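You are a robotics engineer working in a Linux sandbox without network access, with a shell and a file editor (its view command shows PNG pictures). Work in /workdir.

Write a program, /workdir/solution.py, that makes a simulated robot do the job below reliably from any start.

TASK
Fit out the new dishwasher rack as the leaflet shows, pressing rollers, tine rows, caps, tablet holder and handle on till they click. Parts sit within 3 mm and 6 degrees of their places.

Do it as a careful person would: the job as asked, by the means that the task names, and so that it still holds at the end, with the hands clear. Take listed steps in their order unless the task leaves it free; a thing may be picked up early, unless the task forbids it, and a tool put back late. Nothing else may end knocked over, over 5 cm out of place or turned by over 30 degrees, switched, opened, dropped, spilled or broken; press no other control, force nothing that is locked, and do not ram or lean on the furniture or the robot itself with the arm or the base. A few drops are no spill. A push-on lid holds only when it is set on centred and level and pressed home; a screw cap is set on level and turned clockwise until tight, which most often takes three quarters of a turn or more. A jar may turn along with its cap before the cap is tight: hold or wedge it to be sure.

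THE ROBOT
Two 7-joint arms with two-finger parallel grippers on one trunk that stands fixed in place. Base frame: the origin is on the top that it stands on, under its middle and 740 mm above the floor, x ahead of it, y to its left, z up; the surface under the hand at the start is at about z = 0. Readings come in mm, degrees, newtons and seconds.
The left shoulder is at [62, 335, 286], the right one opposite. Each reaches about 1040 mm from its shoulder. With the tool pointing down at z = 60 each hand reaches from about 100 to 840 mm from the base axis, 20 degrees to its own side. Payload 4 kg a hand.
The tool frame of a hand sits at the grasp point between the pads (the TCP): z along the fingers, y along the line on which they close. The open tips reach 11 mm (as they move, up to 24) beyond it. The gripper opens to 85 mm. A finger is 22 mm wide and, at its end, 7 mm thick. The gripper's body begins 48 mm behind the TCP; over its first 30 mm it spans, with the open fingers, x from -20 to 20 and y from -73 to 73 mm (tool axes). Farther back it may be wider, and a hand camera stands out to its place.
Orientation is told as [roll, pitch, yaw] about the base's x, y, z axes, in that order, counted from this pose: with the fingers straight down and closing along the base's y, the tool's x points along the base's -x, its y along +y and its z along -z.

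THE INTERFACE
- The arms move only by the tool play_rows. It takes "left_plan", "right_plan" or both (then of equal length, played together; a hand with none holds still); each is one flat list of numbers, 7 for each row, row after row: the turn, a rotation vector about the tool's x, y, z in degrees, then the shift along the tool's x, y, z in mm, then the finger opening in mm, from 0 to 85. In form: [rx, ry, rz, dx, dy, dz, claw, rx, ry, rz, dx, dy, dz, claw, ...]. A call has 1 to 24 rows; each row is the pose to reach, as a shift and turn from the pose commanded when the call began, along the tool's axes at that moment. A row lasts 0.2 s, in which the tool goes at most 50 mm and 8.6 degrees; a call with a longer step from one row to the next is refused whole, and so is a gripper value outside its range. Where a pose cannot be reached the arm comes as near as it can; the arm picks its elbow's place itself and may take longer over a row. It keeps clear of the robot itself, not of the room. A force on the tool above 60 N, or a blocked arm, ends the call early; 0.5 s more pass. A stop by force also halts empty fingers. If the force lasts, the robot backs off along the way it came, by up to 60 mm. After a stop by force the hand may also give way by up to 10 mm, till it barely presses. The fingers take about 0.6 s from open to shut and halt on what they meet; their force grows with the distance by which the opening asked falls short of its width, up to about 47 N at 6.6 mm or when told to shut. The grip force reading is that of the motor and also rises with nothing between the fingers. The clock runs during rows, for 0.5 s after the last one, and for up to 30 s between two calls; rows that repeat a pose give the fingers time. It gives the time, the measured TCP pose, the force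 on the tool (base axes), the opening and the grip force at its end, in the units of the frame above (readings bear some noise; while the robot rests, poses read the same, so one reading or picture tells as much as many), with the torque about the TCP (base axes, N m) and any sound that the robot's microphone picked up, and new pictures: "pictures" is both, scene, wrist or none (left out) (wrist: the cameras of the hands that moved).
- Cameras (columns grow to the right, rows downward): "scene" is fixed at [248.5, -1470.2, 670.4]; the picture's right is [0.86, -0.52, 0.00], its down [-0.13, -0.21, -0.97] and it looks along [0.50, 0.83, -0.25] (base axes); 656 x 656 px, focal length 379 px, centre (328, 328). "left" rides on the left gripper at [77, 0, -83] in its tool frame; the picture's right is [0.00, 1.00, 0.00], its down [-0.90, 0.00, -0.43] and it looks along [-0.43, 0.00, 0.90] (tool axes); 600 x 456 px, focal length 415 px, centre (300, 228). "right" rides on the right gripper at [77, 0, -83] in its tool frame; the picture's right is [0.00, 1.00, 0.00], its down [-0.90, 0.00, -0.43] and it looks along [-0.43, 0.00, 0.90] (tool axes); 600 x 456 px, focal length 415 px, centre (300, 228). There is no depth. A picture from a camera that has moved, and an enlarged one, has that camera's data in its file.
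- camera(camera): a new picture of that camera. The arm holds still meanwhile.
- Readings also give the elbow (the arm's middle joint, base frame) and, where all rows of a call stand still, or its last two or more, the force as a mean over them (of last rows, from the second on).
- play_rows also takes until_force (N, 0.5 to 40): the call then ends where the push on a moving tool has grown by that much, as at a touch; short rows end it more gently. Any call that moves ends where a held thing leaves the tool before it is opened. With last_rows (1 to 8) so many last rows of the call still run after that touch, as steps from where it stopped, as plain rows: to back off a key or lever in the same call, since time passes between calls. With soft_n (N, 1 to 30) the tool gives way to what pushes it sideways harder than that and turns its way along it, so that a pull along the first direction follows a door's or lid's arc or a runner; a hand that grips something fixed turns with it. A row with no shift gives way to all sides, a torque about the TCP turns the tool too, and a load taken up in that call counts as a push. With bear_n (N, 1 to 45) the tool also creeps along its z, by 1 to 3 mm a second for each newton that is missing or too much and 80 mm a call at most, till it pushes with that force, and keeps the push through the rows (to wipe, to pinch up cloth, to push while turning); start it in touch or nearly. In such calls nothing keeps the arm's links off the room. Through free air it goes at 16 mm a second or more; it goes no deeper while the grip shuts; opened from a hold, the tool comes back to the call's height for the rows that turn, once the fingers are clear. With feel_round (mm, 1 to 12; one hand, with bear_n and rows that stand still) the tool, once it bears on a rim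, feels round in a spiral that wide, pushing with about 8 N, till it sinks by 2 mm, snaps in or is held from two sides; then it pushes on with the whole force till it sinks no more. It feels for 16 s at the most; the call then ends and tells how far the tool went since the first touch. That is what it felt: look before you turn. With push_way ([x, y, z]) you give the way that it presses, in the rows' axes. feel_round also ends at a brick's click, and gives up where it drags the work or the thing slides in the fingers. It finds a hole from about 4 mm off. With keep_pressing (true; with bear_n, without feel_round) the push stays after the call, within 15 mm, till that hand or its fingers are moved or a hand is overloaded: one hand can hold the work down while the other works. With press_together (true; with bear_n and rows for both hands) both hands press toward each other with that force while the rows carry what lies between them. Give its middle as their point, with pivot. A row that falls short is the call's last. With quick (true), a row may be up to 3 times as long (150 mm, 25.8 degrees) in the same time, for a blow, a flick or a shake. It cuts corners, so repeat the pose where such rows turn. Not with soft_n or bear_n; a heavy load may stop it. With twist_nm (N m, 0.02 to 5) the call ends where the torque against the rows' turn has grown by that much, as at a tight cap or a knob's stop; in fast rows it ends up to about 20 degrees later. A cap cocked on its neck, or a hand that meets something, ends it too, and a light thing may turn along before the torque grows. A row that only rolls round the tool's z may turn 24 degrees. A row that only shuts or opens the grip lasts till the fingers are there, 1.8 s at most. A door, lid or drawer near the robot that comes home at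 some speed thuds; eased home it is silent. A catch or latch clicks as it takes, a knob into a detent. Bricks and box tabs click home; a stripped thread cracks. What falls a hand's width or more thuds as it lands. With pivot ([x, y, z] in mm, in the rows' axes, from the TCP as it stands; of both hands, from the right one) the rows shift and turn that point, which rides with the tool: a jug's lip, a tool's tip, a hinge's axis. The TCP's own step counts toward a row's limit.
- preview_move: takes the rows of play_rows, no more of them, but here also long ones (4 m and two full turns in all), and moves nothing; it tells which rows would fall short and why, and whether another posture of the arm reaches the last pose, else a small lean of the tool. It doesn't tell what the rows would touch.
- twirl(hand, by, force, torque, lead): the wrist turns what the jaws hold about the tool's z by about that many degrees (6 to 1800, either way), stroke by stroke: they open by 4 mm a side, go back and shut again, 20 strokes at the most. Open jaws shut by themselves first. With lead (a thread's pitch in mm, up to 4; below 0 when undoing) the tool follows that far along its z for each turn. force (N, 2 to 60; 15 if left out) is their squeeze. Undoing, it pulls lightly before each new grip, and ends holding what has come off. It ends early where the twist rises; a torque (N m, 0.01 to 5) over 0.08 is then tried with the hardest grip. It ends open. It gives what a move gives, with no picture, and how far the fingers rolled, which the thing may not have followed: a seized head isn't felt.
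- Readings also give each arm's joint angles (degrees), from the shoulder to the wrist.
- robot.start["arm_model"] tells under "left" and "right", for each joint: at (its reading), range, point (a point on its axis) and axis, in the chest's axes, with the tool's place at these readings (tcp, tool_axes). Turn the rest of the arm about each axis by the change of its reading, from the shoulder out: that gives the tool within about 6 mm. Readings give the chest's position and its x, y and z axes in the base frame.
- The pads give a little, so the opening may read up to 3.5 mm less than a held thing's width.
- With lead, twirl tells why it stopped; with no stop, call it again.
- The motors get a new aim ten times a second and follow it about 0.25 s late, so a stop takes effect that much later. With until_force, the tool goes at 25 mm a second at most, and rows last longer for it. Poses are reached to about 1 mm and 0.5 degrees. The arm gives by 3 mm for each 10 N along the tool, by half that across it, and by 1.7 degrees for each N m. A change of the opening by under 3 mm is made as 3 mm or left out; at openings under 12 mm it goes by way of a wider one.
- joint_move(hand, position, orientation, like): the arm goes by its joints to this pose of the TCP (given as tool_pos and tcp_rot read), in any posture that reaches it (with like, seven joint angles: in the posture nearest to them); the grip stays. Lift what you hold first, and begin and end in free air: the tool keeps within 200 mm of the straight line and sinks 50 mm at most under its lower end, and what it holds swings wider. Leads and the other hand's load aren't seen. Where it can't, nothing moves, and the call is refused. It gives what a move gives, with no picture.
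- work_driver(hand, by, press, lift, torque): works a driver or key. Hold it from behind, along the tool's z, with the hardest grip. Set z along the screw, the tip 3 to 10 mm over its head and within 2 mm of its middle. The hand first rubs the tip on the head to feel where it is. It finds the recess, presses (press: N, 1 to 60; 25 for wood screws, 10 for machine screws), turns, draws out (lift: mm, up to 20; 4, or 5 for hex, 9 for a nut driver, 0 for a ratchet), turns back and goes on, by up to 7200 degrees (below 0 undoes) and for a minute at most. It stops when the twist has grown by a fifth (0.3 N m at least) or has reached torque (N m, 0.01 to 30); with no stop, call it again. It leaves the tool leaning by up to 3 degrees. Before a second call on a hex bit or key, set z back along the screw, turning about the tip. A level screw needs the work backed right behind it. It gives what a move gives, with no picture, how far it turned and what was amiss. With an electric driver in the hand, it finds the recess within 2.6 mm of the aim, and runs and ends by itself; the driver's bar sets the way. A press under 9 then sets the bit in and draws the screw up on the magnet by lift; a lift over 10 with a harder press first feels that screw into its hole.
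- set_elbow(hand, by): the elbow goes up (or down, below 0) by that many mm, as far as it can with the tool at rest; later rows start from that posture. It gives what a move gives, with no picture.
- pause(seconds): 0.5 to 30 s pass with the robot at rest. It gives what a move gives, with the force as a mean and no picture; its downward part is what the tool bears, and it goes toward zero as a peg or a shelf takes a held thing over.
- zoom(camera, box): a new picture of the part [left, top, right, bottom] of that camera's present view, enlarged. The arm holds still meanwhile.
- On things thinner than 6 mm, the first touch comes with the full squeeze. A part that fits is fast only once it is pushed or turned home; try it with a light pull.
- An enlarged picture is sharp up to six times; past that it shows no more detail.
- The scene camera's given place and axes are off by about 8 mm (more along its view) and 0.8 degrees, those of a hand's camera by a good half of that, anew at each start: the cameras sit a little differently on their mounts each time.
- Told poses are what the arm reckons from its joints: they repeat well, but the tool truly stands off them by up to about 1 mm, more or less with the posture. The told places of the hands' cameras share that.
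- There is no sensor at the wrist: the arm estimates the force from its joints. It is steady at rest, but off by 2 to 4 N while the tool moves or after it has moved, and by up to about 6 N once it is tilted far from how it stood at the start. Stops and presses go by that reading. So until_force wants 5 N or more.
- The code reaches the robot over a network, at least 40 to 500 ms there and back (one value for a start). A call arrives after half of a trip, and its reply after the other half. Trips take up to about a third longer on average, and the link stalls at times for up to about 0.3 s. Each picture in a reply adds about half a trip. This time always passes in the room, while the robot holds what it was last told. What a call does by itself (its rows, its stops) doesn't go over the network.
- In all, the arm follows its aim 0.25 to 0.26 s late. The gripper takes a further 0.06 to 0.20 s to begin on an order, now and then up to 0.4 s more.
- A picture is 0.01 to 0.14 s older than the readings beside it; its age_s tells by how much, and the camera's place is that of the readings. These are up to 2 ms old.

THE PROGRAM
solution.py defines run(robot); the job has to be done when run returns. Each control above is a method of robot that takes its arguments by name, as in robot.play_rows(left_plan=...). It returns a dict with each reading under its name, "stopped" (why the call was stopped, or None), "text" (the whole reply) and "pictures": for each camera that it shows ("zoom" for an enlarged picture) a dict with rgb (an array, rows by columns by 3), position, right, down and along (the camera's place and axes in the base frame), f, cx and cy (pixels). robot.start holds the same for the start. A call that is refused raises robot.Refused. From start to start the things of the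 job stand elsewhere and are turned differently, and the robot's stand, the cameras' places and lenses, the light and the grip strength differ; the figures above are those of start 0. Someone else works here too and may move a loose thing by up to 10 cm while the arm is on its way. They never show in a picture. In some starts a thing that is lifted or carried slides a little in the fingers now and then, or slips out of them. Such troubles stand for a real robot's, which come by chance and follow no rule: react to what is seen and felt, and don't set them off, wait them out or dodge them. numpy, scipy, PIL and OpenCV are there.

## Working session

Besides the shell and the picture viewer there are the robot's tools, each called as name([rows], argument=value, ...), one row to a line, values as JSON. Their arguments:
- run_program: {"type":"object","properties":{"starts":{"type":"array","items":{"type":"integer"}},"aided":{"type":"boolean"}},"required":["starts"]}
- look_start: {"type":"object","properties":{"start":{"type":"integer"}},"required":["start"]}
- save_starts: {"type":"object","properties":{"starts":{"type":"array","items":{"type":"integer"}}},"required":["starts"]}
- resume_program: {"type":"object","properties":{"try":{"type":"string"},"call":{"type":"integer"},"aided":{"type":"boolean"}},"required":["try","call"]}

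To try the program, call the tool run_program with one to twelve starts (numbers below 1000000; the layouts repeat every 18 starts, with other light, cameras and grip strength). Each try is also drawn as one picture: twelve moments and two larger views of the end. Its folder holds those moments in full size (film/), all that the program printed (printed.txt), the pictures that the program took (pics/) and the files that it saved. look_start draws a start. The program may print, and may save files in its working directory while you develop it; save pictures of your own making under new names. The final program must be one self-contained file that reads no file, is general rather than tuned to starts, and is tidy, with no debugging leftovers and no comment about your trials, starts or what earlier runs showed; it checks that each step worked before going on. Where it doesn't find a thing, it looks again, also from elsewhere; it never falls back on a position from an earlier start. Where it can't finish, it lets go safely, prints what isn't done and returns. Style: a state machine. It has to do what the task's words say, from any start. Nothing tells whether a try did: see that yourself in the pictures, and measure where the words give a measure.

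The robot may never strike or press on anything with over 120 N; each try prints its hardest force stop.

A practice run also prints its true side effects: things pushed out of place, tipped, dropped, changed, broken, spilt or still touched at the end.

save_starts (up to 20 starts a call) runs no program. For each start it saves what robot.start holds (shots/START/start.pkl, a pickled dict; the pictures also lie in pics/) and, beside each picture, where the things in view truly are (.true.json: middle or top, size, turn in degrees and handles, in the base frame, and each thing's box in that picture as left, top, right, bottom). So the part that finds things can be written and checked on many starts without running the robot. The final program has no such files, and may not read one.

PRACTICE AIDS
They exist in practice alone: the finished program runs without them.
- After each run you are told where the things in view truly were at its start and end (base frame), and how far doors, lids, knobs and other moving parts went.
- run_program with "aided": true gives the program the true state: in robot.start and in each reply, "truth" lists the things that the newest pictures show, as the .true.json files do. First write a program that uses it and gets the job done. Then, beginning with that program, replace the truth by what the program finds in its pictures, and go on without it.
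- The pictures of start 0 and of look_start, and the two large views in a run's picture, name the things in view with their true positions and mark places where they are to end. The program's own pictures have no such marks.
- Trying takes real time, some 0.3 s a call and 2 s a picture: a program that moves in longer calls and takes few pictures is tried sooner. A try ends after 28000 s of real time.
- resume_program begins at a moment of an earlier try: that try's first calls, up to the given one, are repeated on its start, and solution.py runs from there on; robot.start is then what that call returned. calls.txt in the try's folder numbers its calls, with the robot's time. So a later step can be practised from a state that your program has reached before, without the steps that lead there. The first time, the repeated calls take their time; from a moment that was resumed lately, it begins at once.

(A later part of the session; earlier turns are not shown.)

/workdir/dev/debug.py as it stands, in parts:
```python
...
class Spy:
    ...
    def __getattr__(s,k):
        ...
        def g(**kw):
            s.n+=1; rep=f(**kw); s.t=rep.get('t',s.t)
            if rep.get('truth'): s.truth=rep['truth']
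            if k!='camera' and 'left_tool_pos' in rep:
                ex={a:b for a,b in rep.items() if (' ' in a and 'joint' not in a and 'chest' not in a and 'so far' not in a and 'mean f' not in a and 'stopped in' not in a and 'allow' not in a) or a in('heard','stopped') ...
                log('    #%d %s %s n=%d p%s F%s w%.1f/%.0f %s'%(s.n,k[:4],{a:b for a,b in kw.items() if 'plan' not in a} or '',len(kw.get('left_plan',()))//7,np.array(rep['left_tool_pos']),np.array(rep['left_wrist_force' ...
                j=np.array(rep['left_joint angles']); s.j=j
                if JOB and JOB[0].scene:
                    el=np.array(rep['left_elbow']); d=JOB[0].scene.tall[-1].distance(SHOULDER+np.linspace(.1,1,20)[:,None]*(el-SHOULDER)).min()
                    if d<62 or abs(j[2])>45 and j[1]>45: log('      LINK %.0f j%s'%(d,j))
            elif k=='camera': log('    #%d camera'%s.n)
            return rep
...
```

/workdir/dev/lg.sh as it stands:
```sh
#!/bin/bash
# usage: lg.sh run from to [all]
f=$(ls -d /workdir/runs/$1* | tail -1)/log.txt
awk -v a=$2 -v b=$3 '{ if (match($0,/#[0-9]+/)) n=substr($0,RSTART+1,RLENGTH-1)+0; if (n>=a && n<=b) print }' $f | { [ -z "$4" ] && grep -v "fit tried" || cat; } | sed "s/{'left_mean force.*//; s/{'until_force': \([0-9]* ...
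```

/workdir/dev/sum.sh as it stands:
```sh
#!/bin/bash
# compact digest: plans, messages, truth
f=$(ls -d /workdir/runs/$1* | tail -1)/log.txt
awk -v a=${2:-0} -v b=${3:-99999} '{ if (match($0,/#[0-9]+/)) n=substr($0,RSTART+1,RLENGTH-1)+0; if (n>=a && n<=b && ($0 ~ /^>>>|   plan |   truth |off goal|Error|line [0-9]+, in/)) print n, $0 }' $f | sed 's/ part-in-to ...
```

```bash
cd /workdir; dev/sum.sh 026_start7 | tail -2 | cut -c1-400; n=$(grep -n "way was blocked" runs/026_start7/log.txt | head -1 | cut -d: -f1); sed -n "$((n-16)),$((n+30))p" runs/026_start7/log.txt | grep -v "fit tried" | cut -c1-330
```

```text
>>> fitted a tine row;380 T row [-1.4 0.3 -0.2] 0 mine 0 [10.0, 62.0];389 T row [-0.5 0.7 -0.5] 0 mine 0 [4.0, 56.0];389 plan S0.0 h0 0u/0>0d/0 g20,20;413 off goal p [0.3 -0.3 -0.2 -0.1 -0.1 0.2] snap;417 
>>> fitted a tine row;417 T row [-1.4 -0.3 -0.4] 0 mine 0 [10.0, 62.0];425 T row [-0.7 0.9 -0.9] 0 mine 0 [4.0, 56.0];426 >>> tine row: the way was blocked;438 T row [-0. 1.6 0.3] 0 mine 1 [4.0, 56.0];439 >>> tine row: the way was blocked;449 T row [-0.1 1.6 0.4] 0 mine 0 [4.0, 56.0];450 >>> tine row: the way was blocked;460 T row [-0.1 1.3 0.9] 0 mine 0 [4.0, 56.0];461 >>> tine row: the way was b
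    #417 play  n=1 p[411.2 388.3 116.4] F[-0.3 -1.1 -2.1] w85.2/0 
== count  #417 t=858 cpu=63
>>> fitted a tine row
   truth tine row [-1.4 -0.3 -0.4] 0 mine 0 [10.0, 62.0]
== choose  #417 t=858 cpu=63
== inspect  #417 t=858 cpu=63
    #418 join {'hand': 'left', 'position': [398.2478774664926, 196.2924390684738, 122.75633675400371], 'orientation': [-5.045469016805543, -16.844245713061863, -69.5765752368714], 'like': [7.485521967588253, 22.737281884909375, 0.7, 124.00949530804682, -32.29379900008616, 34.33863470402138, -89.46593272288447]} n=0 p[398.  196.5
    #419 join {'hand': 'left', 'position': [351.8325100763796, 47.024591107158436, 139.89373667345865], 'orientation': [-30.743318355255546, -0.04022120359918123, 1.0398655415201328], 'like': [23.371043935176505, 22.87456376981875, 0.0, 128.41899061609365, -63.98759800017232, 31.177269408042765, -147.53186544576894]} n=0 p[351.3
    #420 play {'until_force': 7.0} n=3 p[352.6  47.2 131.4] F[-0.3 -2.5  0.2] w85.2/0 
    #421 camera
    #422 play  n=2 p[352.4  47.5 136.6] F[-0.1 -2.3 -2.2] w85.2/0 
    #423 join {'hand': 'left', 'position': [318.7388820754775, -48.93573815863196, 142.15192583682793], 'orientation': [-21.605004797426222, -13.422248590150879, -100.03118798208584], 'like': [41.067630529065625, 40.179402693623516, 0.05, 91.25021792721569, -24.76436517156224, 63.57913071111073, -104.33202162582538]} n=0 p[318.9
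    #425 play  n=12 p[376.3 -63.7 146.6] F[-0.2 -0.7 -4.3] w85.2/0 {'left hand out of reach, approached as far as the arm can': 'row 10 (row 10: the arm would meet the other arm; short by 6.0 mm and 7.0 degrees)'}
   truth tine row [-0.7  0.9 -0.9] 0 mine 0 [4.0, 56.0]
== back_off  #425 t=875 cpu=64
    #426 play  n=4 p[376.2 -63.9 176.6] F[-0.1 -2.3 -3.7] w85.2/0 
>>> tine row: the way was blocked
    #427 join {'hand': 'left', 'position': [393.3190343924374, -45.05276095719169, 244.69827774573025], 'orientation': [-0.8888312971021307, 11.454283510980131, -134.19313696408298], 'like': [55.17226148959825, 30.90946758861447, 0.0, 77.39459373870692, 11.459069928779266, 75.08375716062898, -104.35543492184938]} n=0 p[392.9 -45
    #428 camera
    #429 join {'hand': 'left', 'position': [304.45995624419805, -121.1999179067418, 228.13895270466105], 'orientation': [-5.04182498861857, 39.035394263346895, -151.47370252266148], 'like': [81.30359514247658, 42.91096054242515, 0.0, 70.77148388128232, 34.111409050910034, 87.69702354527973, -119.64849912260449]} n=0 p[ 304.2 -12
    #430 camera
== choose  #430 t=882 cpu=64
== inspect  #430 t=882 cpu=64
    #431 join {'hand': 'left', 'position': [254.92858617243934, -30.651333457793548, 130.66796706328074], 'orientation': [-16.416198339046893, 0.8116187275932802, -89.62965148366114], 'like': [52.68579754788843, 32.87528995329539, 0.7, 99.42640311473144, -14.961788152641496, 59.38809823939997, -133.58027084514714]} n=0 p[254.7 -
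    #432 join {'hand': 'left', 'position': [352.2514357825162, 47.46949486234809, 136.10577767762334], 'orientation': [-30.6595902669632, -0.1278787741891818, 1.0878080403304435], 'like': [23.37159509577686, 22.650579906590785, 0.0, 128.35280622946289, -63.52357630528301, 31.176196478799955, -148.0605416902943]} n=0 p[352.7  47.
    #433 play {'until_force': 7.0} n=2 p[352.   48.3 132.8] F[ 0.1 -2.7 -1.4] w85.2/0 
    #434 camera
    #435 play  n=2 p[351.6  47.3 136.1] F[ 0.7 -3.2 -2.6] w85.2/0 
    #436 join {'hand': 'left', 'position': [319.29854794628545, -46.281687555585854, 141.30038543424288], 'orientation': [-21.374161377214048, -12.669181282815666, -99.96864237504685], 'like': [41.889263757868505, 39.91160622101713, 1.15, 91.26253489809898, -24.641366375994444, 63.950453387695205, -104.65149448879923]} n=0 p[319
    #438 play  n=12 p[377.1 -62.4 144.4] F[-0.7 -0.9 -2.5] w85.2/0 {'left hand out of reach, approached as far as the arm can': 'row 10 (row 10: the arm would meet the other arm; short by 6.0 mm and 7.0 degrees)'}
   truth tine row [-0.   1.6  0.3] 0 mine 1 [4.0, 56.0]
== back_off  #438 t=898 cpu=65
    #439 play  n=4 p[377.6 -62.5 175.4] F[ 1.1 -0.5 -3.9] w85.2/0 
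>>> tine row: the way was blocked
    #440 join {'hand': 'left', 'position': [394.1190343924374, -43.75276095719168, 244.69827774573025], 'orientation': [-0.8888312971021307, 11.454283510980131, -134.19313696408298], 'like': [55.016311025139714, 30.828920254448466, 0.0, 77.53341196970747, 11.47245353426651, 74.99722239944303, -104.21725428332827]} n=0 p[394.1 -4
    #441 camera
    #442 join {'hand': 'left', 'position': [305.25995624419807, -119.89991790674179, 228.13895270466105], 'orientation': [-5.04182498861857, 39.035394263346895, -151.47370252266148], 'like': [81.20491207859546, 42.757574531418165, 0.0, 71.07737040898945, 34.15161831649351, 87.52011310098536, -119.65931336667012]} n=0 p[ 305.2 -1
    #443 camera
== choose  #443 t=906 cpu=65
== inspect  #443 t=906 cpu=65
    #444 join {'hand': 'left', 'position': [254.63896657557873, -29.401645408512195, 130.7839694818636], 'orientation': [-16.275514525985816, 0.7620254987090103, -89.5762176506808], 'like': [52.700489413924856, 32.6534923960497, 0.75, 99.78385045337518, -14.943762436361375, 59.12236022920171, -133.564582894921]} n=0 p[254.5 -29.
    #445 join {'hand': 'left', 'position': [352.17252831871315, 47.481948108059086, 136.0963678453508], 'orientation': [-30.639110776091442, -0.14924878829336033, 1.0995461652114482], 'like': [23.40097882784971, 22.606984792099396, 0.0, 128.36770090675037, -63.487524872722744, 31.14472045840343, -148.12916578984198]} n=0 p[352.6
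    #446 camera
    #447 join {'hand': 'left', 'position': [320.7847472457395, -46.27422866377357, 141.05434430602654], 'orientation': [-21.13959610830421, -12.657227166633538, -99.78314437156656], 'like': [41.479185040434515, 39.69861341352002, 0.6, 91.22169953087905, -24.20233873482642, 63.798413952711705, -105.19254841131873]} n=0 p[320.6 -4
    #449 play  n=12 p[376.7 -62.7 144.8] F[-2.6 -1.  -3.5] w85.2/0 {'left hand out of reach, approached as far as the arm can': 'row 10 (row 10: the arm would meet the other arm; short by 7.0 mm and 8.0 degrees)'}
   truth tine row [-0.1  1.6  0.4] 0 mine 0 [4.0, 56.0]
== back_off  #449 t=920 cpu=66
```

```bash
cd /workdir; dev/sum.sh 026_start5 | cut -c1-700; for s in 12 13 16; do echo; echo "=== $s"; dev/sum.sh 026_start$s | cut -c1-620; done
```

```text
33 T clip [-0.1 -0.1 -0.9] 0 mine 0 [4.0, 37.0];33 plan S0.3 h1 15u/0>15u/0 g76,76;38 >>> roller clip: it has moved;47 >>> roller clip: it is not where it was seen;47 T clip [-40.1 -38.1 -0.9] 0 mine 0 [4.0, 37.0];63 >>> roller clip: it is not where it was seen;63 T rack frame [28.4 -5.3 -18.9] 0 mine 15 [0.0, 88.0];78 T clip [0.3 -0.7 -1.] 0 mine 0 [4.0, 37.0];78 plan S5.0 h2 0u/0>0u/0 g21,33;108 off goal p [0.1 -0.4 0.3 1.5 1.2 -0.2] ;120 T clip [0. -0.5 -1.4] 0 mine 1 [4.0, 37.0];136 
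>>> fitted a roller clip;136 T clip [0.2 -0.3 0.4] 0 mine 0 [3.0, 36.0];145 T clip [-0.4 -0.5 -0.9] 0 mine 0 [4.0, 37.0];145 plan S0.3 h1 14u/0>15u/0 g76,76;176 off goal p [0.1 -0.2 -0.7 0.1 -0.4 -0.4] snap;180 
>>> fitted a roller clip;180 T clip [-0. -0.3 0.2] 0 mine 0 [3.0, 36.0];188 T clip [-0.6 -0.9 -0.6] 0 mine 0 [4.0, 37.0];188 plan S0.6 h1 22d/0>22d/0 g76,76;216 off goal p [0.3 -1.5 1.7 -0.6 -0.8 0.3] ;230 T clip [-0. -0.4 -1.2] 0 mine 1 [4.0, 37.0];248 
>>> fitted a roller clip;248 T clip [-0.1 0. 0.5] 0 mine 0 [3.0, 36.0];257 T clip [0.6 -0.1 0.] 90 mine 90 [4.0, 22.0];257 >>> roller clip: no way to take it was found;267 T clip [0.6 0. -0.] 90 mine 90 [4.0, 22.0];267 >>> roller clip: no way to take it was found;277 T clip [0.6 0.1 -0.3] 90 mine 90 [4.0, 22.0];277 >>> roller clip: no way to take it was found;287 T clip [0.6 -0.1 -0.2] 90 mine 90 [4.0, 22.0];287 >>> roller clip: no way to take it was found;297 T clip [0.6 0. 0.1] 90 mine 90 [4.0, 22.0];297 >>> roller clip: no way to take it was found;307 T clip [0.6 0.1 -0.3] 90 mine 90 [4.0, 22.0];307 >>> roller clip: no way to take it was found;317 T clip [0.6 0.2 -0.1] 90 mine 90 [4.0, 22

=== 12
32 T clip [-0.2 -0.3 -0.8] 0 mine 0 [4.0, 37.0];32 plan S0.3 h1 15d/0>14d/0 g76,76;63 off goal p [0.4 -2. 2.1 0.3 -0.4 0.1] ;77 T clip [0.4 -0.7 -0.2] 0 mine 1 [4.0, 37.0];97 
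>>> fitted a roller clip;97 T clip [0.7 -0.3 1.3] 0 mine 0 [3.0, 36.0];105 T clip [0.8 -0.3 -0.8] 0 mine 0 [4.0, 37.0];105 plan S0.3 h1 15d/0>14d/0 g76,76;131 off goal p [0.1 -0.8 0.3 0.3 0.2 -0.1] snap;135 
>>> fitted a roller clip;135 T clip [0.4 -1. 1.3] 0 mine 0 [3.0, 36.0];144 T clip [0.5 -0.6 -0.3] 0 mine 0 [4.0, 37.0];144 plan S0.6 h1 22d/0>22d/0 g76,76;179 off goal p [-0. -2.7 8.9 24.3 11.3 0.3] ;180 >>> roller clip: it did not go on its seat;202 T clip [0.6 -0.9 -0.5] 0 mine 0 [4.0, 37.0];202 plan S0.6 h1 22d/0>22d/0 g76,76;225 off goal p [-1.4 0.6 0.4 -1. -0.4 -0.4] snap;229 
>>> fitted a roller clip;229 T clip [1.5 -0. 1.1] 0 mine 0 [3.0, 36.0];239 T clip [0.6 -0.9 0.2] 2 mine 2 [4.0, 39.0];239 plan r0:5.9 h0 32u/0>29u/0 g25,25;269 T clip [0.3 -1.2 -0.8] 0 mine 0 [4.0, 37.0];269 plan S1.0 h1 15u/0>15u/0 g76,76;294 off goal p [0.2 -0.6 -0.2 -0.1 -0.2 -0.3] snap;298 
>>> fitted a roller clip;298 T clip [-0.1 0.2 1.] 0 mine 0 [3.0, 36.0];307 T row [0.1 -0.6 0.1] 0 mine 0 [4.0, 56.0];307 plan S0.0 h0 0u/0>0d/0 g20,20;336 off goal p [0. -0. 0. 0.2 -0.3 -0.] snap;340 
>>> fitted a tine row;340 T row [-0.5 -0.4 0.7] 0 mine 0 [10.0, 62.0];347 T row [0. 0.1 0.5] 0 mine 0 [4.0, 56.0];347 plan S0.0 h0 0u/0>0u/0 g20,20;372 off goal p [0. 0.1 1.3 0.1 0.1 -0.] ;381 T row [0.1 -0.8 0.3] 0 mine 0 [11.0, 63.0];398 
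>>> fitted a tine row;398 T row [0.5 -0.9 0.2] 0 mine 0 [10.0, 62.0];405 T row [0.2 -0. -0.3] 90 mine 90 [0.0, 17.0];405 plan r0:11.8 h1 29d/0>59u/0 g62,62;421 >>> tine row: it slipped out;434 T row [-0.2 -0.3 0.1] 0 mine 0 [0.0, 52.0];434 plan S6.0 h1 22d/0>22d/0 g62,62;465 off goal p [1.8 0. 0.1 0.1 -0.3 0.1] snap;469 
>>> fitted a tine row;469 T row [-1. -0.4 0.7] 0 mine 0 [10.0, 62.0];477 T row [-0.3 -0.9 0.9] 90 mine 90 [4.0, 21.0];477 plan r1:13.5 h2 0u/0>0d/0 g44,44;493 >>> tine row: it slid in the fingers;511 T row [-0.6 -0.5 -0.4] 90 mine 90 [4.0, 21.0];511 plan r0:11.3 h1 37d/0>52u/0 g62,62;542 T row [0.2 -0.5 0.5] 0 mine 0 [4.0, 56.0];542 plan S5.7 h1 15d/0>15d/0 g64,64;572 off goal p [0.2 0.2 0.6 -0. 0.3 -0.] snap;576 
>>> fitted a tine row;576 T row [0.2 -1.1 0.5] 0 mine 0 [10.0, 62.0];586 T cap [0.7 -0.3 0.2] 90 mine 90 [0.0, 14.0];586 plan r1:12.4 h1 14d/0>0d/0 g27,27;615 T cap [-0.3 -0.9 0.1] 90 mine 90 [2.0, 19.0];615 plan S4.6 h0 45d/0>44u/0 g22,22;649 off goal p [-0.1 -0.1 0.6 0.1 -0.5 -0.3] ;660 T cap [-0.3 -0.7 0.1] 0 mine 0 [78.0, 97.0];676 
>>> fitted a prong cap;676 T cap [-0.5 -0.8 -0.] 0 mine 0 [77.0, 96.0];684 T cap [-66.4 101.7 0.2] 90 mine 90 [2.0, 20.0];684 plan r1:11.6 h0 7d/0>7d/0 g20,22;717 T handle [64.1 -116.9 -2.] 90 mine 90 [4.0, 21.0];717 plan S4.8 h0 60u/0>30d/0 g22,22;747 off goal p [-1. 0.7 0.8 -0.2 -0.3 0.1] snap;751 
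>>> fitted a prong cap;751 T cap [-14.4 29.3 -0.4] 0 mine 0 [77.0, 96.0];759 T cap [-6.9 57.8 0.3] 90 mine 90 [2.0, 20.0];759 plan r1:15.3 h0 15d/15>0d/0 g28,22;791 T handle [68.9 -118.9 -2.] 90 mine 90 [4.0, 21.0];791 plan S4.7 h0 59u/0>29d/0 g22,22;821 off goal p [-0.2 -0.1 1.5 0.1 -0.7 0.1] ;830 T row [-29.8 -25.2 52.1] 0 mine 1 [10.0, 62.0];845 
>>> fitted a prong cap;845 T row [-29.6 -25.1 50.8] 0 mine 0 [10.0, 62.0];853 T cap [0.2 0. 0.3] 90 mine 90 [2.0, 20.0];853 plan S9.4 h0 22u/0>67d/0 g22,20;884 off goal p [0.4 0.6 0.6 0.4 -0.4 0.3] snap;888 
>>> fitted a prong cap;888 T cap [-0.2 -0.9 -0.5] 0 mine 0 [77.0, 96.0];898 T cap [-0.2 -0.9 0.5] 90 mine 90 [3.0, 20.0];898 plan S6.2 h0 29u/0>59d/0 g22,22;933 off goal p [-0.5 -0.7 0.1 -0.3 0.5 -0.4] snap;937 
>>> fitted a prong cap;937 T cap [0.6 0.3 0.1] 0 mine 0 [77.0, 96.0];947 T cap [0.4 -0.7 0.2] 90 mine 90 [3.0, 20.0];947 plan r1:13.6 h1 7d/0>7d/0 g25,27;977 T cap [-0.1 -0.5 0.2] 90 mine 90 [2.0, 19.0];977 plan S4.6 h0 59u/0>29d/0 g22,20;1005 off goal p [-0.4 -1.1 0.3 -0.3 0.1 0.] snap;1009 
>>> fitted a prong cap;1009 T cap [1.4 1.3 0.2] 0 mine 0 [77.0, 96.0];1018 T divider [54.8 65.5 -26.4] 0 mine 0 [4.0, 86.0];1018 plan S0.6 h0 15u/0>15u/0 g46,44;1052 off goal p [1. 4. 4.5 -0.8 0.9 -1.1] ;1053 >>> tablet holder: it did not go on its seat;1069 off goal p [0.8 2.4 1.1 0.1 -0.2 0.1] snap;1073 
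>>> fitted a tablet holder;1073 T clip [19. -59.7 5.6] 0 mine 0 [3.0, 36.0];1082 T holder [0.4 -0.1 0.8] 0 mine 0 [4.0, 66.0];1082 plan S0.0 h0 0d/0>0u/0 g64,64;1109 off goal e [-0.2 -0.8 2.5 -0.1 -0.1 -0.] ;1118 T holder [0.8 -1.2 0.5] 0 mine 1 [10.0, 72.0];1118 
>>> fitted a cutlery holder;1118 T holder [0.8 -1.2 0.5] 0 mine 1 [10.0, 72.0];1126 T divider [1.1 -0.9 0.6] 0 mine 0 [4.0, 86.0];1126 plan S0.1 h2 7u/0>6u/0 g24,24;1153 off goal e [0.1 0.2 0.9 0.2 0.2 -0.] ;1165 T divider [0.6 -0.9 0.1] 0 mine 1 [14.0, 96.0];1165 
>>> fitted a cutlery divider;1165 T divider [0.6 -0.9 0.1] 0 mine 1 [14.0, 96.0];1172 T handle [-0.5 -0.1 -0.2] 90 mine 90 [4.0, 21.0];1172 plan S8.8 h1 44d/0>45u/0 g85,85;1208 off goal p [0.3 0.1 0.3 1.2 -2.5 -0.3] snap;1212 
>>> fitted a handle;1212 T handle [-0.5 -0.3 -0.3] 0 mine 0 [52.0, 74.0];1217 >>> the rack is fitted out;

=== 13
32 T clip [-0. -0.6 -0.8] 0 mine 0 [4.0, 37.0];32 plan S0.8 h1 15d/0>14d/0 g76,76;52 off goal p [-1.3 -0.9 0.5 0.6 -0.6 0.] snap;56 
>>> fitted a roller clip;56 T clip [0.5 0.5 0.2] 0 mine 0 [3.0, 36.0];65 T clip [-0.1 -1.1 -0.8] 0 mine 0 [4.0, 37.0];65 plan r0:6.5 h0 22u/0>22u/0 g25,25;92 T clip [-0.6 -0.8 -0.6] 0 mine 0 [4.0, 37.0];92 plan r0:5.6 h0 14u/0>14u/0 g25,25;120 T clip [0.3 -0.5 -0.8] 0 mine 0 [4.0, 37.0];120 plan S6.7 h2 7d/0>7d/0 g33,33;148 off goal p [-0.4 0.2 -0.3 -0.1 -0. -0.2] snap;152 
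>>> fitted a roller clip;152 T clip [0.3 -0.8 0.1] 0 mine 0 [3.0, 36.0];161 T clip [0.1 -0.2 -0.8] 0 mine 0 [4.0, 37.0];161 plan r0:7.1 h1 30d/0>30d/0 g76,76;192 T clip [-0.3 0.3 -0.7] 0 mine 0 [0.0, 33.0];192 plan S0.8 h1 7d/0>7d/0 g76,76;219 off goal p [-0.2 0.3 -0.3 -0.1 -0. 0.2] snap;223 
>>> fitted a roller clip;223 T clip [0.4 0.6 0.8] 0 mine 0 [3.0, 36.0];231 T clip [-0.3 -1. -0.4] 13 mine 13 [-2.0, 44.0];231 plan r0:15.1 h2 46d/11>52d/0 g21,21;264 T clip [0.1 0.3 -0.4] 0 mine 0 [0.0, 33.0];264 plan S0.5 h1 14d/0>14d/0 g76,76;294 off goal p [0.6 0.6 0.2 0.1 -0.3 0.] snap;298 
>>> fitted a roller clip;298 T clip [-0.8 -0.4 0.3] 0 mine 0 [3.0, 36.0];306 T row [-0.5 0.2 -0.1] 0 mine 0 [4.0, 56.0];306 plan S0.0 h0 0u/0>0u/0 g20,20;336 off goal p [0.5 0.2 1. 0.1 -0.2 -0.1] ;347 T row [-0.5 -0.4 0.2] 0 mine 0 [11.0, 63.0];365 
>>> fitted a tine row;365 T row [-0.9 0.4 0.] 0 mine 0 [10.0, 62.0];372 T row [-0.1 -0.1 0.1] 0 mine 0 [4.0, 56.0];372 plan S0.0 h0 0u/0>0u/0 g20,20;397 off goal p [0.2 -0.2 0.4 0.2 -0.1 -0.2] snap;401 
>>> fitted a tine row;401 T row [-0.8 0.1 -0.4] 0 mine 0 [10.0, 62.0];411 T row [0.2 -0.5 0.1] 0 mine 0 [4.0, 56.0];411 plan S0.0 h0 0u/0>0d/0 g20,20;437 off goal p [0.1 0.1 0.1 0.1 -0.1 -0.] snap;441 
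>>> fitted a tine row;441 T row [0. -0.2 -0.3] 0 mine 0 [10.0, 62.0];448 T row [-0.2 0.2 0.5] 90 mine 90 [4.0, 21.0];448 plan r0:11.5 h1 44d/0>45u/0 g62,62;478 T row [-0.4 -0.1 -0.] 0 mine 0 [4.0, 56.0];478 plan S6.8 h1 15u/0>14u/0 g64,64;503 off goal p [0.2 0.1 -0.4 0.2 -0. -0.1] snap;507 
>>> fitted a tine row;507 T row [-0.5 -0.5 0.1] 0 mine 0 [10.0, 62.0];517 >>> prong cap: it lies otherwise than it seemed;517 T cap [-55.7 -41.3 0.4] 90 mine 90 [2.0, 20.0];526 T cap [-55.6 -41.2 0.3] 90 mine 90 [2.0, 20.0];526 plan r1:15.3 h1 30d/0>14d/0 g23,27;557 T cap [-124.4 -102.2 0.3] 90 mine 90 [3.0, 20.0];557 plan S4.4 h0 59u/0>29d/0 g22,22;583 off goal p [-0.1 -0.2 1.9 0.1 0. -0.1] ;591 T clip [-6.3 47.7 69.2] 0 mine 1 [3.0, 36.0];606 
>>> fitted a prong cap;606 T clip [-6.5 47.7 68.1] 0 mine 0 [3.0, 36.0];614 T cap [-0.8 -0.2 0.1] 90 mine 90 [2.0, 20.0];614 plan r1:13.3 h1 22d/0>7u/0 g27,27;644 T cap [-0.4 -0.3 0.2] 90 mine 90 [2.0, 20.0];644 plan S4.9 h0 44u/0>45d/0 g22,22;673 off goal p [-1.6 1.1 0.4 -0.4 0. -0.1] snap;677 
>>> fitted a prong cap;677 T cap [0.3 -0.5 -0.6] 0 mine 0 [77.0, 96.0];685 T cap [-63.9 29.4 0.2] 90 mine 90 [3.0, 20.0];685 plan S8.5 h0 44d/0>44u/0 g22,20;713 off goal p [0.2 -0.3 0.1 0.1 0.2 0.] snap;717 
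>>> fitted a prong cap;717 T cap [23.6 24.4 -0.6] 0 mine 0 [77.0, 96.0];726 T cap [-0. -0.5 0.2] 90 mine 90 [3.0, 20.0];726 plan S6.3 h0 37d/0>52u/0 g22,22;753 off goal p [0.2 -0.2 0.8 0.4 0.1 -0.1] snap;757 
>>> fitted a prong cap;757 T cap [-0.3 0.5 -0.6] 0 mine 0 [77.0, 96.0];766 T cap [-0.3 -0.1 0.1] 90 mine 90 [2.0, 20.0];766 plan S6.8 h0 37u/0>52d/0 g18,22;797 off goal p [0.1 -0.5 1.4 1.4 0.9 0.4] ;807 T cap [-0.3 -1. -0.2] 0 mine 0 [78.0, 97.0];824 
>>> fitted a prong cap;824 T cap [-0.4 0.1 -0.] 0 mine 0 [77.0, 96.0];833 T cap [-0.6 0.2 0.2] 90 mine 90 [0.0, 14.0];833 plan r1:12.9 h1 0d/0>0d/0 g27,27;863 T cap [-0.3 0.3 0.1] 90 mine 90 [2.0, 20.0];863 plan S4.6 h0 59u/0>30d/0 g22,22;894 off goal p [-0. -0. 0.1 -0.4 -0.3 -0.2] snap;898 
>>> fitted a prong cap;898 T cap [-0.7 -0.8 -0.3] 0 mine 0 [77.0, 96.0];907 T divider [128.4 -1.8 -27.2] 0 mine 0 [4.0, 86.0];907 plan S2.1 h0 30u/0>29u/0 g46,44;940 off goal p [4.2 -0.1 5.9 0.3 1.9 -0.] ;941 >>> tablet holder: it did not go on its seat;965 off goal p [3. -0.2 4.8 -0.1 -1.1 0.9] ;966 >>> tablet holder: it did not go on its seat;987 T clip [107. 41.5 -1.] 0 mine 0 [3.0, 36.0];987 plan S0.8 h0 15u/0>14u/0 g46,46;1020 off goal p [3.7 -0.3 3.9 0.5 -0.1 0.1] ;1021 >>> tablet holder: it did not go on its seat;1038 off goal p [-0.1 -0.4 0.8 0. -0.9 0.1] snap;1042 
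>>> fitted a tablet holder;1042 T clip [-51.5 -31.4 4.6] 0 mine 0 [3.0, 36.0];1049 T holder [-0.9 -0.6 0.3] 0 mine 0 [4.0, 66.0];1049 plan S0.0 h0 0u/0>0d/0 g64,64;1072 off goal e [0.4 -0.7 -0.6 -0. -0. 0.1] ;1081 T holder [-0.6 -0.7 -0.1] 0 mine 0 [10.0, 72.0];1081 
>>> fitted a cutlery holder;1081 T holder [-0.6 -0.7 -0.1] 0 mine 0 [10.0, 72.0];1087 T divider [-0.1 -0.5 -0.4] 0 mine 0 [4.0, 86.0];1087 plan S0.2 h1 7u/0>7u/0 g24,24;1110 off goal e [0.9 0.1 -0. 0.2 -0.3 -0.1] ;1120 T divider [-0.8 -0. -0.] 0 mine 1 [14.0, 96.0];1120 
>>> fitted a cutlery divider;1120 T divider [-0.8 -0. -0.] 0 mine 1 [14.0, 96.0];1130 T handle [-0.4 0. -0.5] 90 mine 90 [0.0, 17.0];1130 plan r1:17.3 h2 44d/0>44d/0 g28,28;1134 >>> handle: it has moved;1144 T handle [0. 0.2 -0.5] 90 mine 90 [0.0, 17.0];1144 plan r1:17.2 h2 45d/0>44d/0 g28,28;1149 >>> handle: it has moved;1159 T handle [-0.4 0.2 -0.6] 90 mine 90 [0.0, 17.0];1159 plan r1:18.3 h1 37d/0>37d/0 g85,85;1189 T handle [0.2 -0.3 -0.3] 90 mine 90 [4.0, 21.0];1189 plan S7.6 h1 60u/0>29d/0 g85,85;1221 off goal p [-1.2 0.3 0.1 -0.5 -0.5 0.6] snap;1225 
>>> fitted a handle;1225 T handle [1.6 -0.5 -0.1] 0 mine 0 [52.0, 74.0];1231 >>> the rack is fitted out;

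=== 16
33 T clip [-0.2 0.3 -0.9] 0 mine 0 [4.0, 37.0];33 plan S0.3 h1 7d/0>7d/0 g76,76;65 off goal p [0.4 0.3 1.8 1.1 -1.6 -0.6] ;79 T clip [0.4 0.3 -0.6] 0 mine 1 [4.0, 37.0];98 
>>> fitted a roller clip;98 T clip [0.6 -0.1 0.4] 0 mine 0 [3.0, 36.0];107 T clip [0.8 0.4 -0.9] 0 mine 0 [4.0, 37.0];107 plan S0.9 h1 15u/0>14u/0 g76,76;140 off goal p [-0.2 0.3 0.8 0. -1. -0.1] ;153 T clip [0.5 0.4 -0.8] 0 mine 1 [4.0, 37.0];170 
>>> fitted a roller clip;170 T clip [0.7 0.5 0.4] 0 mine 0 [3.0, 36.0];176 T clip [0.2 -0.1 -0.6] 0 mine 0 [4.0, 37.0];176 plan S6.0 h2 22d/0>22d/0 g33,33;200 off goal p [0.6 0.1 0.4 -0.3 0.1 0.2] snap;204 
>>> fitted a roller clip;204 T clip [0.2 0.1 0.4] 0 mine 0 [3.0, 36.0];214 T clip [0.3 0.1 -0.4] 90 mine 90 [0.0, 17.0];214 plan r1:34.6 h1 29u/0>29u/0 g76,76;244 T clip [0.4 0.8 -0.4] 90 mine 90 [0.0, 18.0];244 plan r1:16.0 h1 0u/0>0d/0 g76,76;274 T clip [-0. 0.3 -0.3] 90 mine 90 [0.0, 18.0];274 plan r0:9.9 h1 30d/0>59u/0 g76,76;306 T clip [0.4 0.1 -1.] 0 mine 0 [4.0, 37.0];306 plan S0.3 h1 15d/0>15d/0 g76,76;332 off goal p [0.6 1.1 -0.8 0.4 -0.6 0.2] snap;336 
>>> fitted a roller clip;336 T clip [-1.6 -1.4 0.6] 0 mine 0 [3.0, 36.0];344 T row [-0.2 -0.1 -0.3] 0 mine 0 [4.0, 56.0];344 plan S0.0 h0 0u/0>0d/0 g20,20;372 off goal p [-0.5 -0.3 1.2 -0.2 0.2 -0.1] ;381 T row [0.5 0. -0.1] 0 mine 0 [11.0, 63.0];397 
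>>> fitted a tine row;397 T row [0.1 0.1 -0.2] 0 mine 0 [10.0, 62.0];403 T row [-0.3 0.3 -0.3] 0 mine 0 [4.0, 56.0];403 plan S0.0 h0 0d/0>0u/0 g20,20;430 off goal p [-0.2 -0.1 0.2 -0.1 -0.1 -0.1] snap;434 
>>> fitted a tine row;434 T row [0.4 -0.4 0.1] 0 mine 0 [10.0, 62.0];441 T row [0.6 0.4 -0.3] 0 mine 0 [4.0, 56.0];441 plan S0.0 h0 0u/0>0d/0 g20,20;470 off goal p [0. -0.3 0.7 -0.1 -0. -0.1] snap;474 
>>> fitted a tine row;474 T row [0.3 0.4 -0.5] 0 mine 0 [10.0, 62.0];484 T row [0.1 -0.3 -0.3] 0 mine 0 [4.0, 56.0];484 plan S5.7 h1 14d/0>14d/0 g64,64;516 off goal p [0.1 0.3 1.5 0.5 0.4 0.] ;524 T row [0.6 0.5 -0.] 0 mine 0 [11.0, 63.0];542 
>>> fitted a tine row;542 T row [0. -0.2 -0.] 0 mine 0 [10.0, 62.0];551 T cap [0.2 0.6 -0.4] 90 mine 90 [2.0, 19.0];551 plan r1:16.1 h1 30d/0>0d/0 g23,27;581 T cap [-0.4 0.5 -0.4] 90 mine 90 [2.0, 19.0];581 plan S5.0 h0 45d/0>44u/0 g22,22;622 off goal p [-1. -0.3 0.5 -0.2 -0.5 0.6] ;635 T cap [0. 0.3 -0.2] 0 mine 0 [78.0, 97.0];654 
>>> fitted a prong cap;654 T cap [0.2 0.6 -0.5] 0 mine 0 [77.0, 96.0];663 T cap [0.4 0.4 -0.5] 90 mine 90 [2.0, 20.0];663 plan r1:11.0 h0 0d/0>0d/0 g22,22;693 T cap [0.2 -0.2 -0.4] 90 mine 90 [-2.0, 15.0];693 plan S5.4 h0 45d/0>44u/0 g22,22;726 off goal p [-0.6 -0.6 1.1 0.1 0.1 -0.2] ;737 T cap [0.1 0. -0.4] 0 mine 0 [78.0, 97.0];752 
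>>> fitted a prong cap;752 T cap [0.4 0.1 -0.6] 0 mine 0 [77.0, 96.0];761 T cap [-0.5 -0.2 -0.2] 90 mine 90 [2.0, 20.0];761 plan S6.2 h0 45d/0>45u/0 g20,22;795 off goal p [1.8 1.5 0.5 0.3 -0.7 -0.1] snap;799 
>>> fitted a prong cap;799 T cap [-1.9 -1.8 -1.1] 0 mine 0 [77.0, 96.0];809 T cap [-0.4 0.2 -0.5] 90 mine 90 [0.0, 14.0];809 plan r1:12.6 h1 0d/0>0u/0 g27,27;841 T cap [-0. -0.2 -0.1] 90 mine 90 [3.0, 20.0];841 plan S4.7 h0 45d/0>44u/0 g22,22;876 off goal p [-0.6 -0.3 1.3 0.5 0.3 -0.2] ;887 T cap [-23.7 -24.5 0.6] 0 mine 0 [77.0, 96.0];903 
>>> fitted a prong cap;903 T cap [-23.3 -24.8 -0.6] 0 mine 0 [77.0, 96.0];912 T clip [-47. -46.3 -8.2] 0 mine 90 [3.0, 36.0];912 plan r1:11.9 h1 0u/0>0d/0 g27,27;941 T cap [-118.3 -84.8 -0.6] 90 mine 90 [2.0, 20.0];941 plan S5.2 h0 45d/0>44u/0 g22,22;974 off goal p [-0.5 -0.5 0.8 0.6 0.4 0.1] ;985 T cap [-46.8 -49.6 0.7] 0 mine 0 [77.0, 96.0];1000 
>>> fitted a prong cap;1000 T cap [-46.5 -49.6 -0.6] 0 mine 0 [77.0, 96.0];1010 T cap [-0.1 0.4 -0.5] 90 mine 90 [2.0, 20.0];1010 plan S5.0 h0 45u/0>44d/0 g22,22;1045 off goal p [2.7 2. -0.7 0. -0.5 -0.] snap;1049 
>>> fitted a prong cap;1049 T cap [-1.6 -0.8 -0.4] 0 mine 0 [77.0, 96.0];1060 T divider [243.8 -31.7 -31.1] 0 mine 0 [4.0, 86.0];1060 plan r0:7.1 h0 44d/0>45d/0 g46,46;1093 T clip [-132.8 -50.8 -1.7] 0 mine 0 [3.0, 36.0];1093 plan S0.6 h0 7d/0>7d/0 g46,44;1121 off goal p [-0.2 -1. 4.4 -0.3 -0.3 -0.1] ;1134 T clip [44.5 40.8 8.6] 0 mine 0 [3.0, 36.0];1150 
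>>> fitted a tablet holder;1150 T clip [44.7 40.9 4.5] 0 mine 0 [3.0, 36.0];1156 T holder [0.3 0.4 0.3] 0 mine 0 [4.0, 66.0];1156 plan S0.0 h0 0d/0>0u/0 g64,64;1181 off goal e [0.4 0.2 3.7 0.5 0.2 0.] ;1182 >>> cutlery holder: it did not go on its seat;1191 >>> cutlery holder: the rack was not where it had been;1197 >>> cutlery holder: it could not be brought to its seat;1213 T holder [0.3 -0.4 -0.1] 0 mine 0 [4.0, 66.0];1213 plan S0.0 h0 0d/0>0u/0 g64,64;1238 off goal e [0.3 0.1 -1.2 0. -0.1 -0.1] ;1247 T holder [0. 0.4 -0.1] 0 mine 0 [10.0, 72.0];1247 
>>> fitted a cutlery holder;1247 T holder [0. 0.4 -0.1] 0 mine 0 [10.0, 72.0];1255 T divider [0.8 -0.3 -0.1] 0 mine 0 [4.0, 86.0];1255 plan S0.1 h2 7u/0>7u/0 g24,24;1280 off goal e [-0.1 -1.1 0.8 0.1 -0.1 0.1] ;1290 T divider [-0.1 0.6 -0.1] 0 mine 0 [14.0, 96.0];1290 
>>> fitted a cutlery divider;1290 T divider [-0.1 0.6 -0.1] 0 mine 0 [14.0, 96.0];1299 T handle [-0.3 -0.1 -0.8] 90 mine 90 [0.0, 17.0];1299 plan r1:15.5 h2 37d/0>37d/0 g28,28;1331 T handle [0.2 0. -0.9] 90 mine 90 [4.0, 21.0];1331 plan S7.7 h1 60u/0>30d/0 g85,85;1361 off goal p [-0.3 -0.6 1.2 0.4 0.4 0.] ;1369 T handle [0.6 -0.1 -0.4] 0 mine 1 [53.0, 75.0];1385 
>>> fitted a handle;1385 T handle [0.8 0.2 -0.1] 0 mine 0 [52.0, 74.0];1390 >>> the rack is fitted out;
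```

```bash
cd /workdir; sed -i "s/{a:b for a,b in kw.items() if 'plan' not in a} or ''/({a:b for a,b in kw.items() if 'plan' not in a} or '') if k!='joint_move' else ''/" dev/debug.py; sed -i "s/sed \"s\/{'left_mean/sed \"s\/{'hand': 'left', 'pos[^}]*}\/\/; s\/{'left_mean/" dev/lg.sh; dev/lg.sh 026_start16 1166 1240
```

```text
 #1166 play u15 n=4 p[663.4 529.2 82.8] F[-1. 2.8 -0.5] w56.0/18 
== carry #1166 t=2025 cpu=141
 #1167 play n=3 p[663.2 529.1 170.9] F[-0.5 1.2 -0.4] w56.0/19 
 #1168 join n=0 p[592.1 377.2 184.2] F[-0.4 2.2 -1.3] w56.0/18 
 #1169 join n=0 p[462.6 270.1 180. ] F[-0.1 2.1 -1.5] w56.0/18 
 #1170 camera
 fit held cutlery holder sup 0.96 n73 d[-0.8 0.3 0.7 0.1 0.3 0.1] at[-1. 0.3 33.6] 
 fit follow rack sup 0.87 n354 d[ 0. -0.3 1. -0. -0. -0.2] at[497.3 363. 45. ] 
== align #1170 t=2035 cpu=141
 #1171 play u7 n=19 p[463. 269.8 91. ] F[-0.8 2.3 1.4] w56.0/18 
 #1172 camera
 fit held cutlery holder sup 0.88 n71 d[-0.4 0.1 -0.1 0.2 -0.8 0.1] at[ 0. 0.2 32.7] 
 fit follow rack sup 0.77 n173 d[-0. -0.4 0.6 0. 0.1 -0. ] at[497.4 362.5 44.6] 
== ease_in #1172 t=2040 cpu=141
 #1173 play n=5 p[464.5 275.9 93.7] F[-1. 3.2 -1.1] w56.0/18 
 #1174 play n=2 p[464.4 275.9 93.6] F[-0.8 2.8 -0.4] w56.0/18 
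 #1175 play n=2 p[464.3 275.9 93.5] F[-0.8 2.8 -0.4] w56.0/18 
 #1176 play u7 n=7 p[464.7 275.9 84.6] F[-0.1 1.9 -0.3] w56.0/18 
 #1177 play n=5 p[464.3 281.3 85.6] F[-1.3 -1.8 -0.1] w56.0/18 
 #1178 play u12 n=11 p[462.4 272.8 79. ] F[0.5 2.2 2. ] w56.0/18 
 #1179 play n=3 p[463. 270.3 79. ] F[0.9 4.6 3.2] w56.0/18 
 #1180 play u7 n=7 p[462.6 270.3 78.1] F[0.5 2.7 0.9] w56.0/18 TOUCH row 5
 #1181 play u7 n=6 p[462.4 270. 78. ] F[0. 1.7 0.6] w56.0/18 TOUCH row 4
 off goal e [0.4 0.2 3.7 0.5 0.2 0. ] 
== retry #1181 t=2054 cpu=142
 #1182 play n=12 p[462.1 269.9 180.6] F[ 0.1 2.4 -1.5] w56.0/18 
>>> cutlery holder: it did not go on its seat
== replan #1182 t=2057 cpu=142
== carry #1182 t=2057 cpu=142
 #1183 join n=0 p[462. 269.9 180.4] F[ 0.1 2.5 -1.5] w56.0/18 
 #1184 camera
 fit held cutlery holder sup 0.54 n73 d[-1.4 0.1 -3.1 0.2 -0.1 0.4] at[-1.4 0.2 29.8] 
 fit follow rack sup 0.14 n340 d[ 1.1 -0.5 0.2 0. -0. 0.4] at[498.5 362. 44.2] 
 fit follow rack sup 0.58 n376 d[-0.3 -0.3 0.4 -0.1 -0.1 0. ] at[492.5 374.5 44.4] 
== find_rack_again #1184 t=2058 cpu=143
 #1185 join n=0 p[467.7 261.6 237.1] F[-2.1 1.2 -0.7] w56.0/18 
 #1186 join n=0 p[481. 252.6 318.2] F[-0.8 2.2 -0.1] w56.0/18 
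 #1187 camera
 #1188 join n=0 p[501.7 287.4 311. ] F[-1.7 0.5 0.8] w56.0/18 
 #1189 join n=0 p[528.1 322.5 312.2] F[-0.2 2.6 0.8] w56.0/18 
 #1190 join n=0 p[556. 372.5 324.3] F[-1.2 2. -0.4] w56.0/18 
 #1191 camera
 fit follow rack sup 0.94 n681 d[ 0. 0. 0.8 0. -0.1 -0. ] at[492.4 374.9 44.8] 
>>> cutlery holder: the rack was not where it had been
== replan #1191 t=2080 cpu=146
== carry #1191 t=2080 cpu=147
 #1192 join n=0 p[528.9 320.2 245.8] F[0. 2.8 0.6] w56.0/18 
 #1193 join n=0 p[462. 279.4 177. ] F[-0.7 1.3 0.8] w56.0/18 
 #1194 camera
 fit held cutlery holder sup 0.56 n71 d[-1.8 0.2 -3.2 0.1 -0.3 0.3] at[-1.6 0.2 29.6] 
 fit follow rack sup 0.86 n340 d[ 0.2 -0. 0.9 -0.1 -0.1 -0.1] at[492.5 374.9 44.9] 
== align #1194 t=2090 cpu=147
 #1195 play u7 n=19 p[462.2 279.2 87.6] F[-0.4 2.2 0.2] w56.0/18 
 #1196 camera
 fit held cutlery holder sup 0.48 n80 d[ 0.7 -0.2 -0.7 -0.4 1.9 1.1] at[-0.3 -0.4 32.2] 
 #1197 play n=10 p[462.2 280.2 177.7] F[-1.3 2. 0.1] w56.0/18 
>>> cutlery holder: it could not be brought to its seat
== replan #1197 t=2097 cpu=147
== carry #1197 t=2097 cpu=148
 #1198 join n=0 p[429. 162.5 163.1] F[-1.1 2.2 -0.1] w56.0/18 
 #1199 join n=0 p[357. 61. 161.8] F[-0.1 2.7 -0.5] w56.0/18 
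 #1200 play u7 n=15 p[357.4 60.1 96.6] F[-0.5 1.6 1. ] w56.0/18 
 #1201 camera
 fit held cutlery holder sup 0.96 n73 d[-0. 0.4 0.5 -0.4 1.1 0.1] at[-4.1 0.2 29.3] 
== set_down #1201 t=2111 cpu=148
 #1202 play u7 n=7 p[357.4 62. 69.5] F[-0.8 2.2 1.1] w56.0/18 
 #1203 play u7 n=5 p[357.7 61.3 64.5] F[-0.1 2.2 0.9] w56.0/18 
 #1204 play n=1 p[357.7 61.3 64.5] F[-1.1 1.8 0.6] w65.9/0 
 #1205 play n=5 p[357.5 61.8 89.7] F[-0.2 2. 1.1] w65.9/0 
 #1206 play n=3 p[357.3 61. 124.9] F[ 0.1 1.9 -0.5] w66.4/0 
 #1207 play n=1 p[357.4 61. 124.9] F[ 0.1 2. -0.4] w85.1/0 
== inspect #1207 t=2120 cpu=148
 #1208 join n=0 p[388.1 40.9 128.2] F[-0.4 2.3 1.3] w85.1/0 
 #1209 join n=0 p[416.1 36.3 141. ] F[-0.2 2. 0.1] w85.1/0 
 #1210 camera
 #1211 join n=0 p[383.4 49.8 138.1] F[-0.7 1.8 0.1] w85.1/0 
 #1212 join n=0 p[306.5 66.1 145.2] F[0.6 1.9 0.4] w85.1/0 
 #1213 camera
 fit level cutlery holder sup 0.95 n268 d[-0. -0. 0. -0. 0. 0.] at[358.3 57.6 34.9] 
 fit level cutlery holder sup 0.95 n268 d[-0. -0. -0.1 -0. 0.2 0. ] at[358.3 57.6 34.9] 
 truth cutlery holder [ 0.3 -0.4 -0.1] 0 mine 0 [4.0, 66.0]
== prepare #1213 t=2135 cpu=149
 plan S0.0 h0 0d/0>0u/0 g64,64 part-in-tool [ 0. 0. 19.8] pick [358.4 57.6 67.8] place [461. 280.4 74.8]
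== grasp #1213 t=2135 cpu=149
 #1214 join n=0 p[329.7 67.6 139. ] F[-0.4 1.1 0.5] w85.1/0 
 #1215 join n=0 p[346.2 64.1 132.5] F[-0.9 1.7 -0.1] w85.1/0 
 #1216 join n=0 p[358.4 57.9 127.6] F[-1.5 1.7 -0.4] w85.1/0 
 #1217 camera
 fit grasp cutlery holder sup 0.97 n94 d[ 0.2 0.2 -0.4 0.2 -0.4 0.1] at[358.3 57.6 34.5] 
 #1218 play n=1 p[358.5 57.8 127.7] F[-1.5 1.6 -0.3] w64.0/0 
 #1219 play u7 n=9 p[358. 57.9 92.3] F[-0.6 0.7 0.8] w64.0/0 
 #1220 play u7 n=8 p[357.9 57.3 67.6] F[-1.6 1.9 0.6] w64.0/0 
 #1221 play n=2 p[358. 57.2 67.8] F[-1.6 1.9 0.6] w64.0/0 
 #1222 play n=2 p[358. 57. 66.9] F[-1. 1.3 0.5] w64.0/0 
 #1223 play n=1 p[358. 57.1 66.9] F[-1.2 1.2 0.4] w56.0/18 
 #1224 play u15 n=4 p[358.5 57.3 82.4] F[-1.5 2. -0.3] w56.0/19 
== carry #1224 t=2160 cpu=149
 #1225 play n=3 p[357.9 56.8 166.2] F[-0.5 2.2 -0.4] w56.0/18 
 #1226 join n=0 p[429.7 160.5 168.4] F[-0.2 1. 0. ] w56.0/18 
 #1227 join n=0 p[460.5 280.9 183.1] F[-0.4 1.1 0.7] w56.0/18 
 #1228 camera
 fit held cutlery holder sup 0.96 n72 d[-0.1 0.3 -0.4 0. 0.2 -0.1] at[-0.2 0.3 32.4] 
 fit follow rack sup 0.86 n352 d[ 0.3 -0.4 0.9 -0. -0.1 0. ] at[492.8 374.5 44.9] 
== align #1228 t=2171 cpu=150
 #1229 play u7 n=20 p[462. 279.8 90.3] F[-0.9 1.9 0.8] w56.0/18 
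 #1230 camera
 fit held cutlery holder sup 0.96 n72 d[ 0. 0.2 -0.6 0.1 -0.2 0.1] at[ 0.1 0.3 32.2] 
 fit follow rack sup 0.75 n171 d[-0.1 -0.2 0.6 0. 0.1 -0.1] at[492.8 374.3 44.6] 
== ease_in #1230 t=2176 cpu=150
 #1231 play n=5 p[464.2 286.4 93. ] F[-0.4 1.6 -1.1] w56.0/18 
 #1232 play n=2 p[464.2 286.3 93.1] F[-0.5 1.5 -1.1] w56.0/17 
 #1233 play n=2 p[463.1 286.6 93. ] F[-0.8 1.9 -1. ] w56.0/19 
 #1234 play u7 n=7 p[463.5 286.4 84.6] F[-1.1 1.9 0.2] w56.0/18 
 #1235 play n=5 p[462.8 291. 84.4] F[-1.7 0.8 0.5] w56.0/18 
 #1236 play u12 n=11 p[460.9 282.8 78.9] F[-0.2 2. -0.5] w56.0/18 
 #1237 play n=2 p[461.9 280.3 77.3] F[-1.6 4.2 -0.4] w56.0/18 
 #1238 play u7 n=6 p[461.6 280.1 72.6] F[-2.7 4.8 4. ] w56.0/17 
 off goal e [ 0.3 0.1 -1.2 0. -0.1 -0.1] 
== release #1238 t=2189 cpu=150
 #1239 play n=1 p[461.5 280. 72.5] F[-1.2 2.3 -0.1] w64.3/0 
 #1240 play n=5 p[461.6 279.8 96.1] F[-0.8 2. 0.7] w64.3/0 
```

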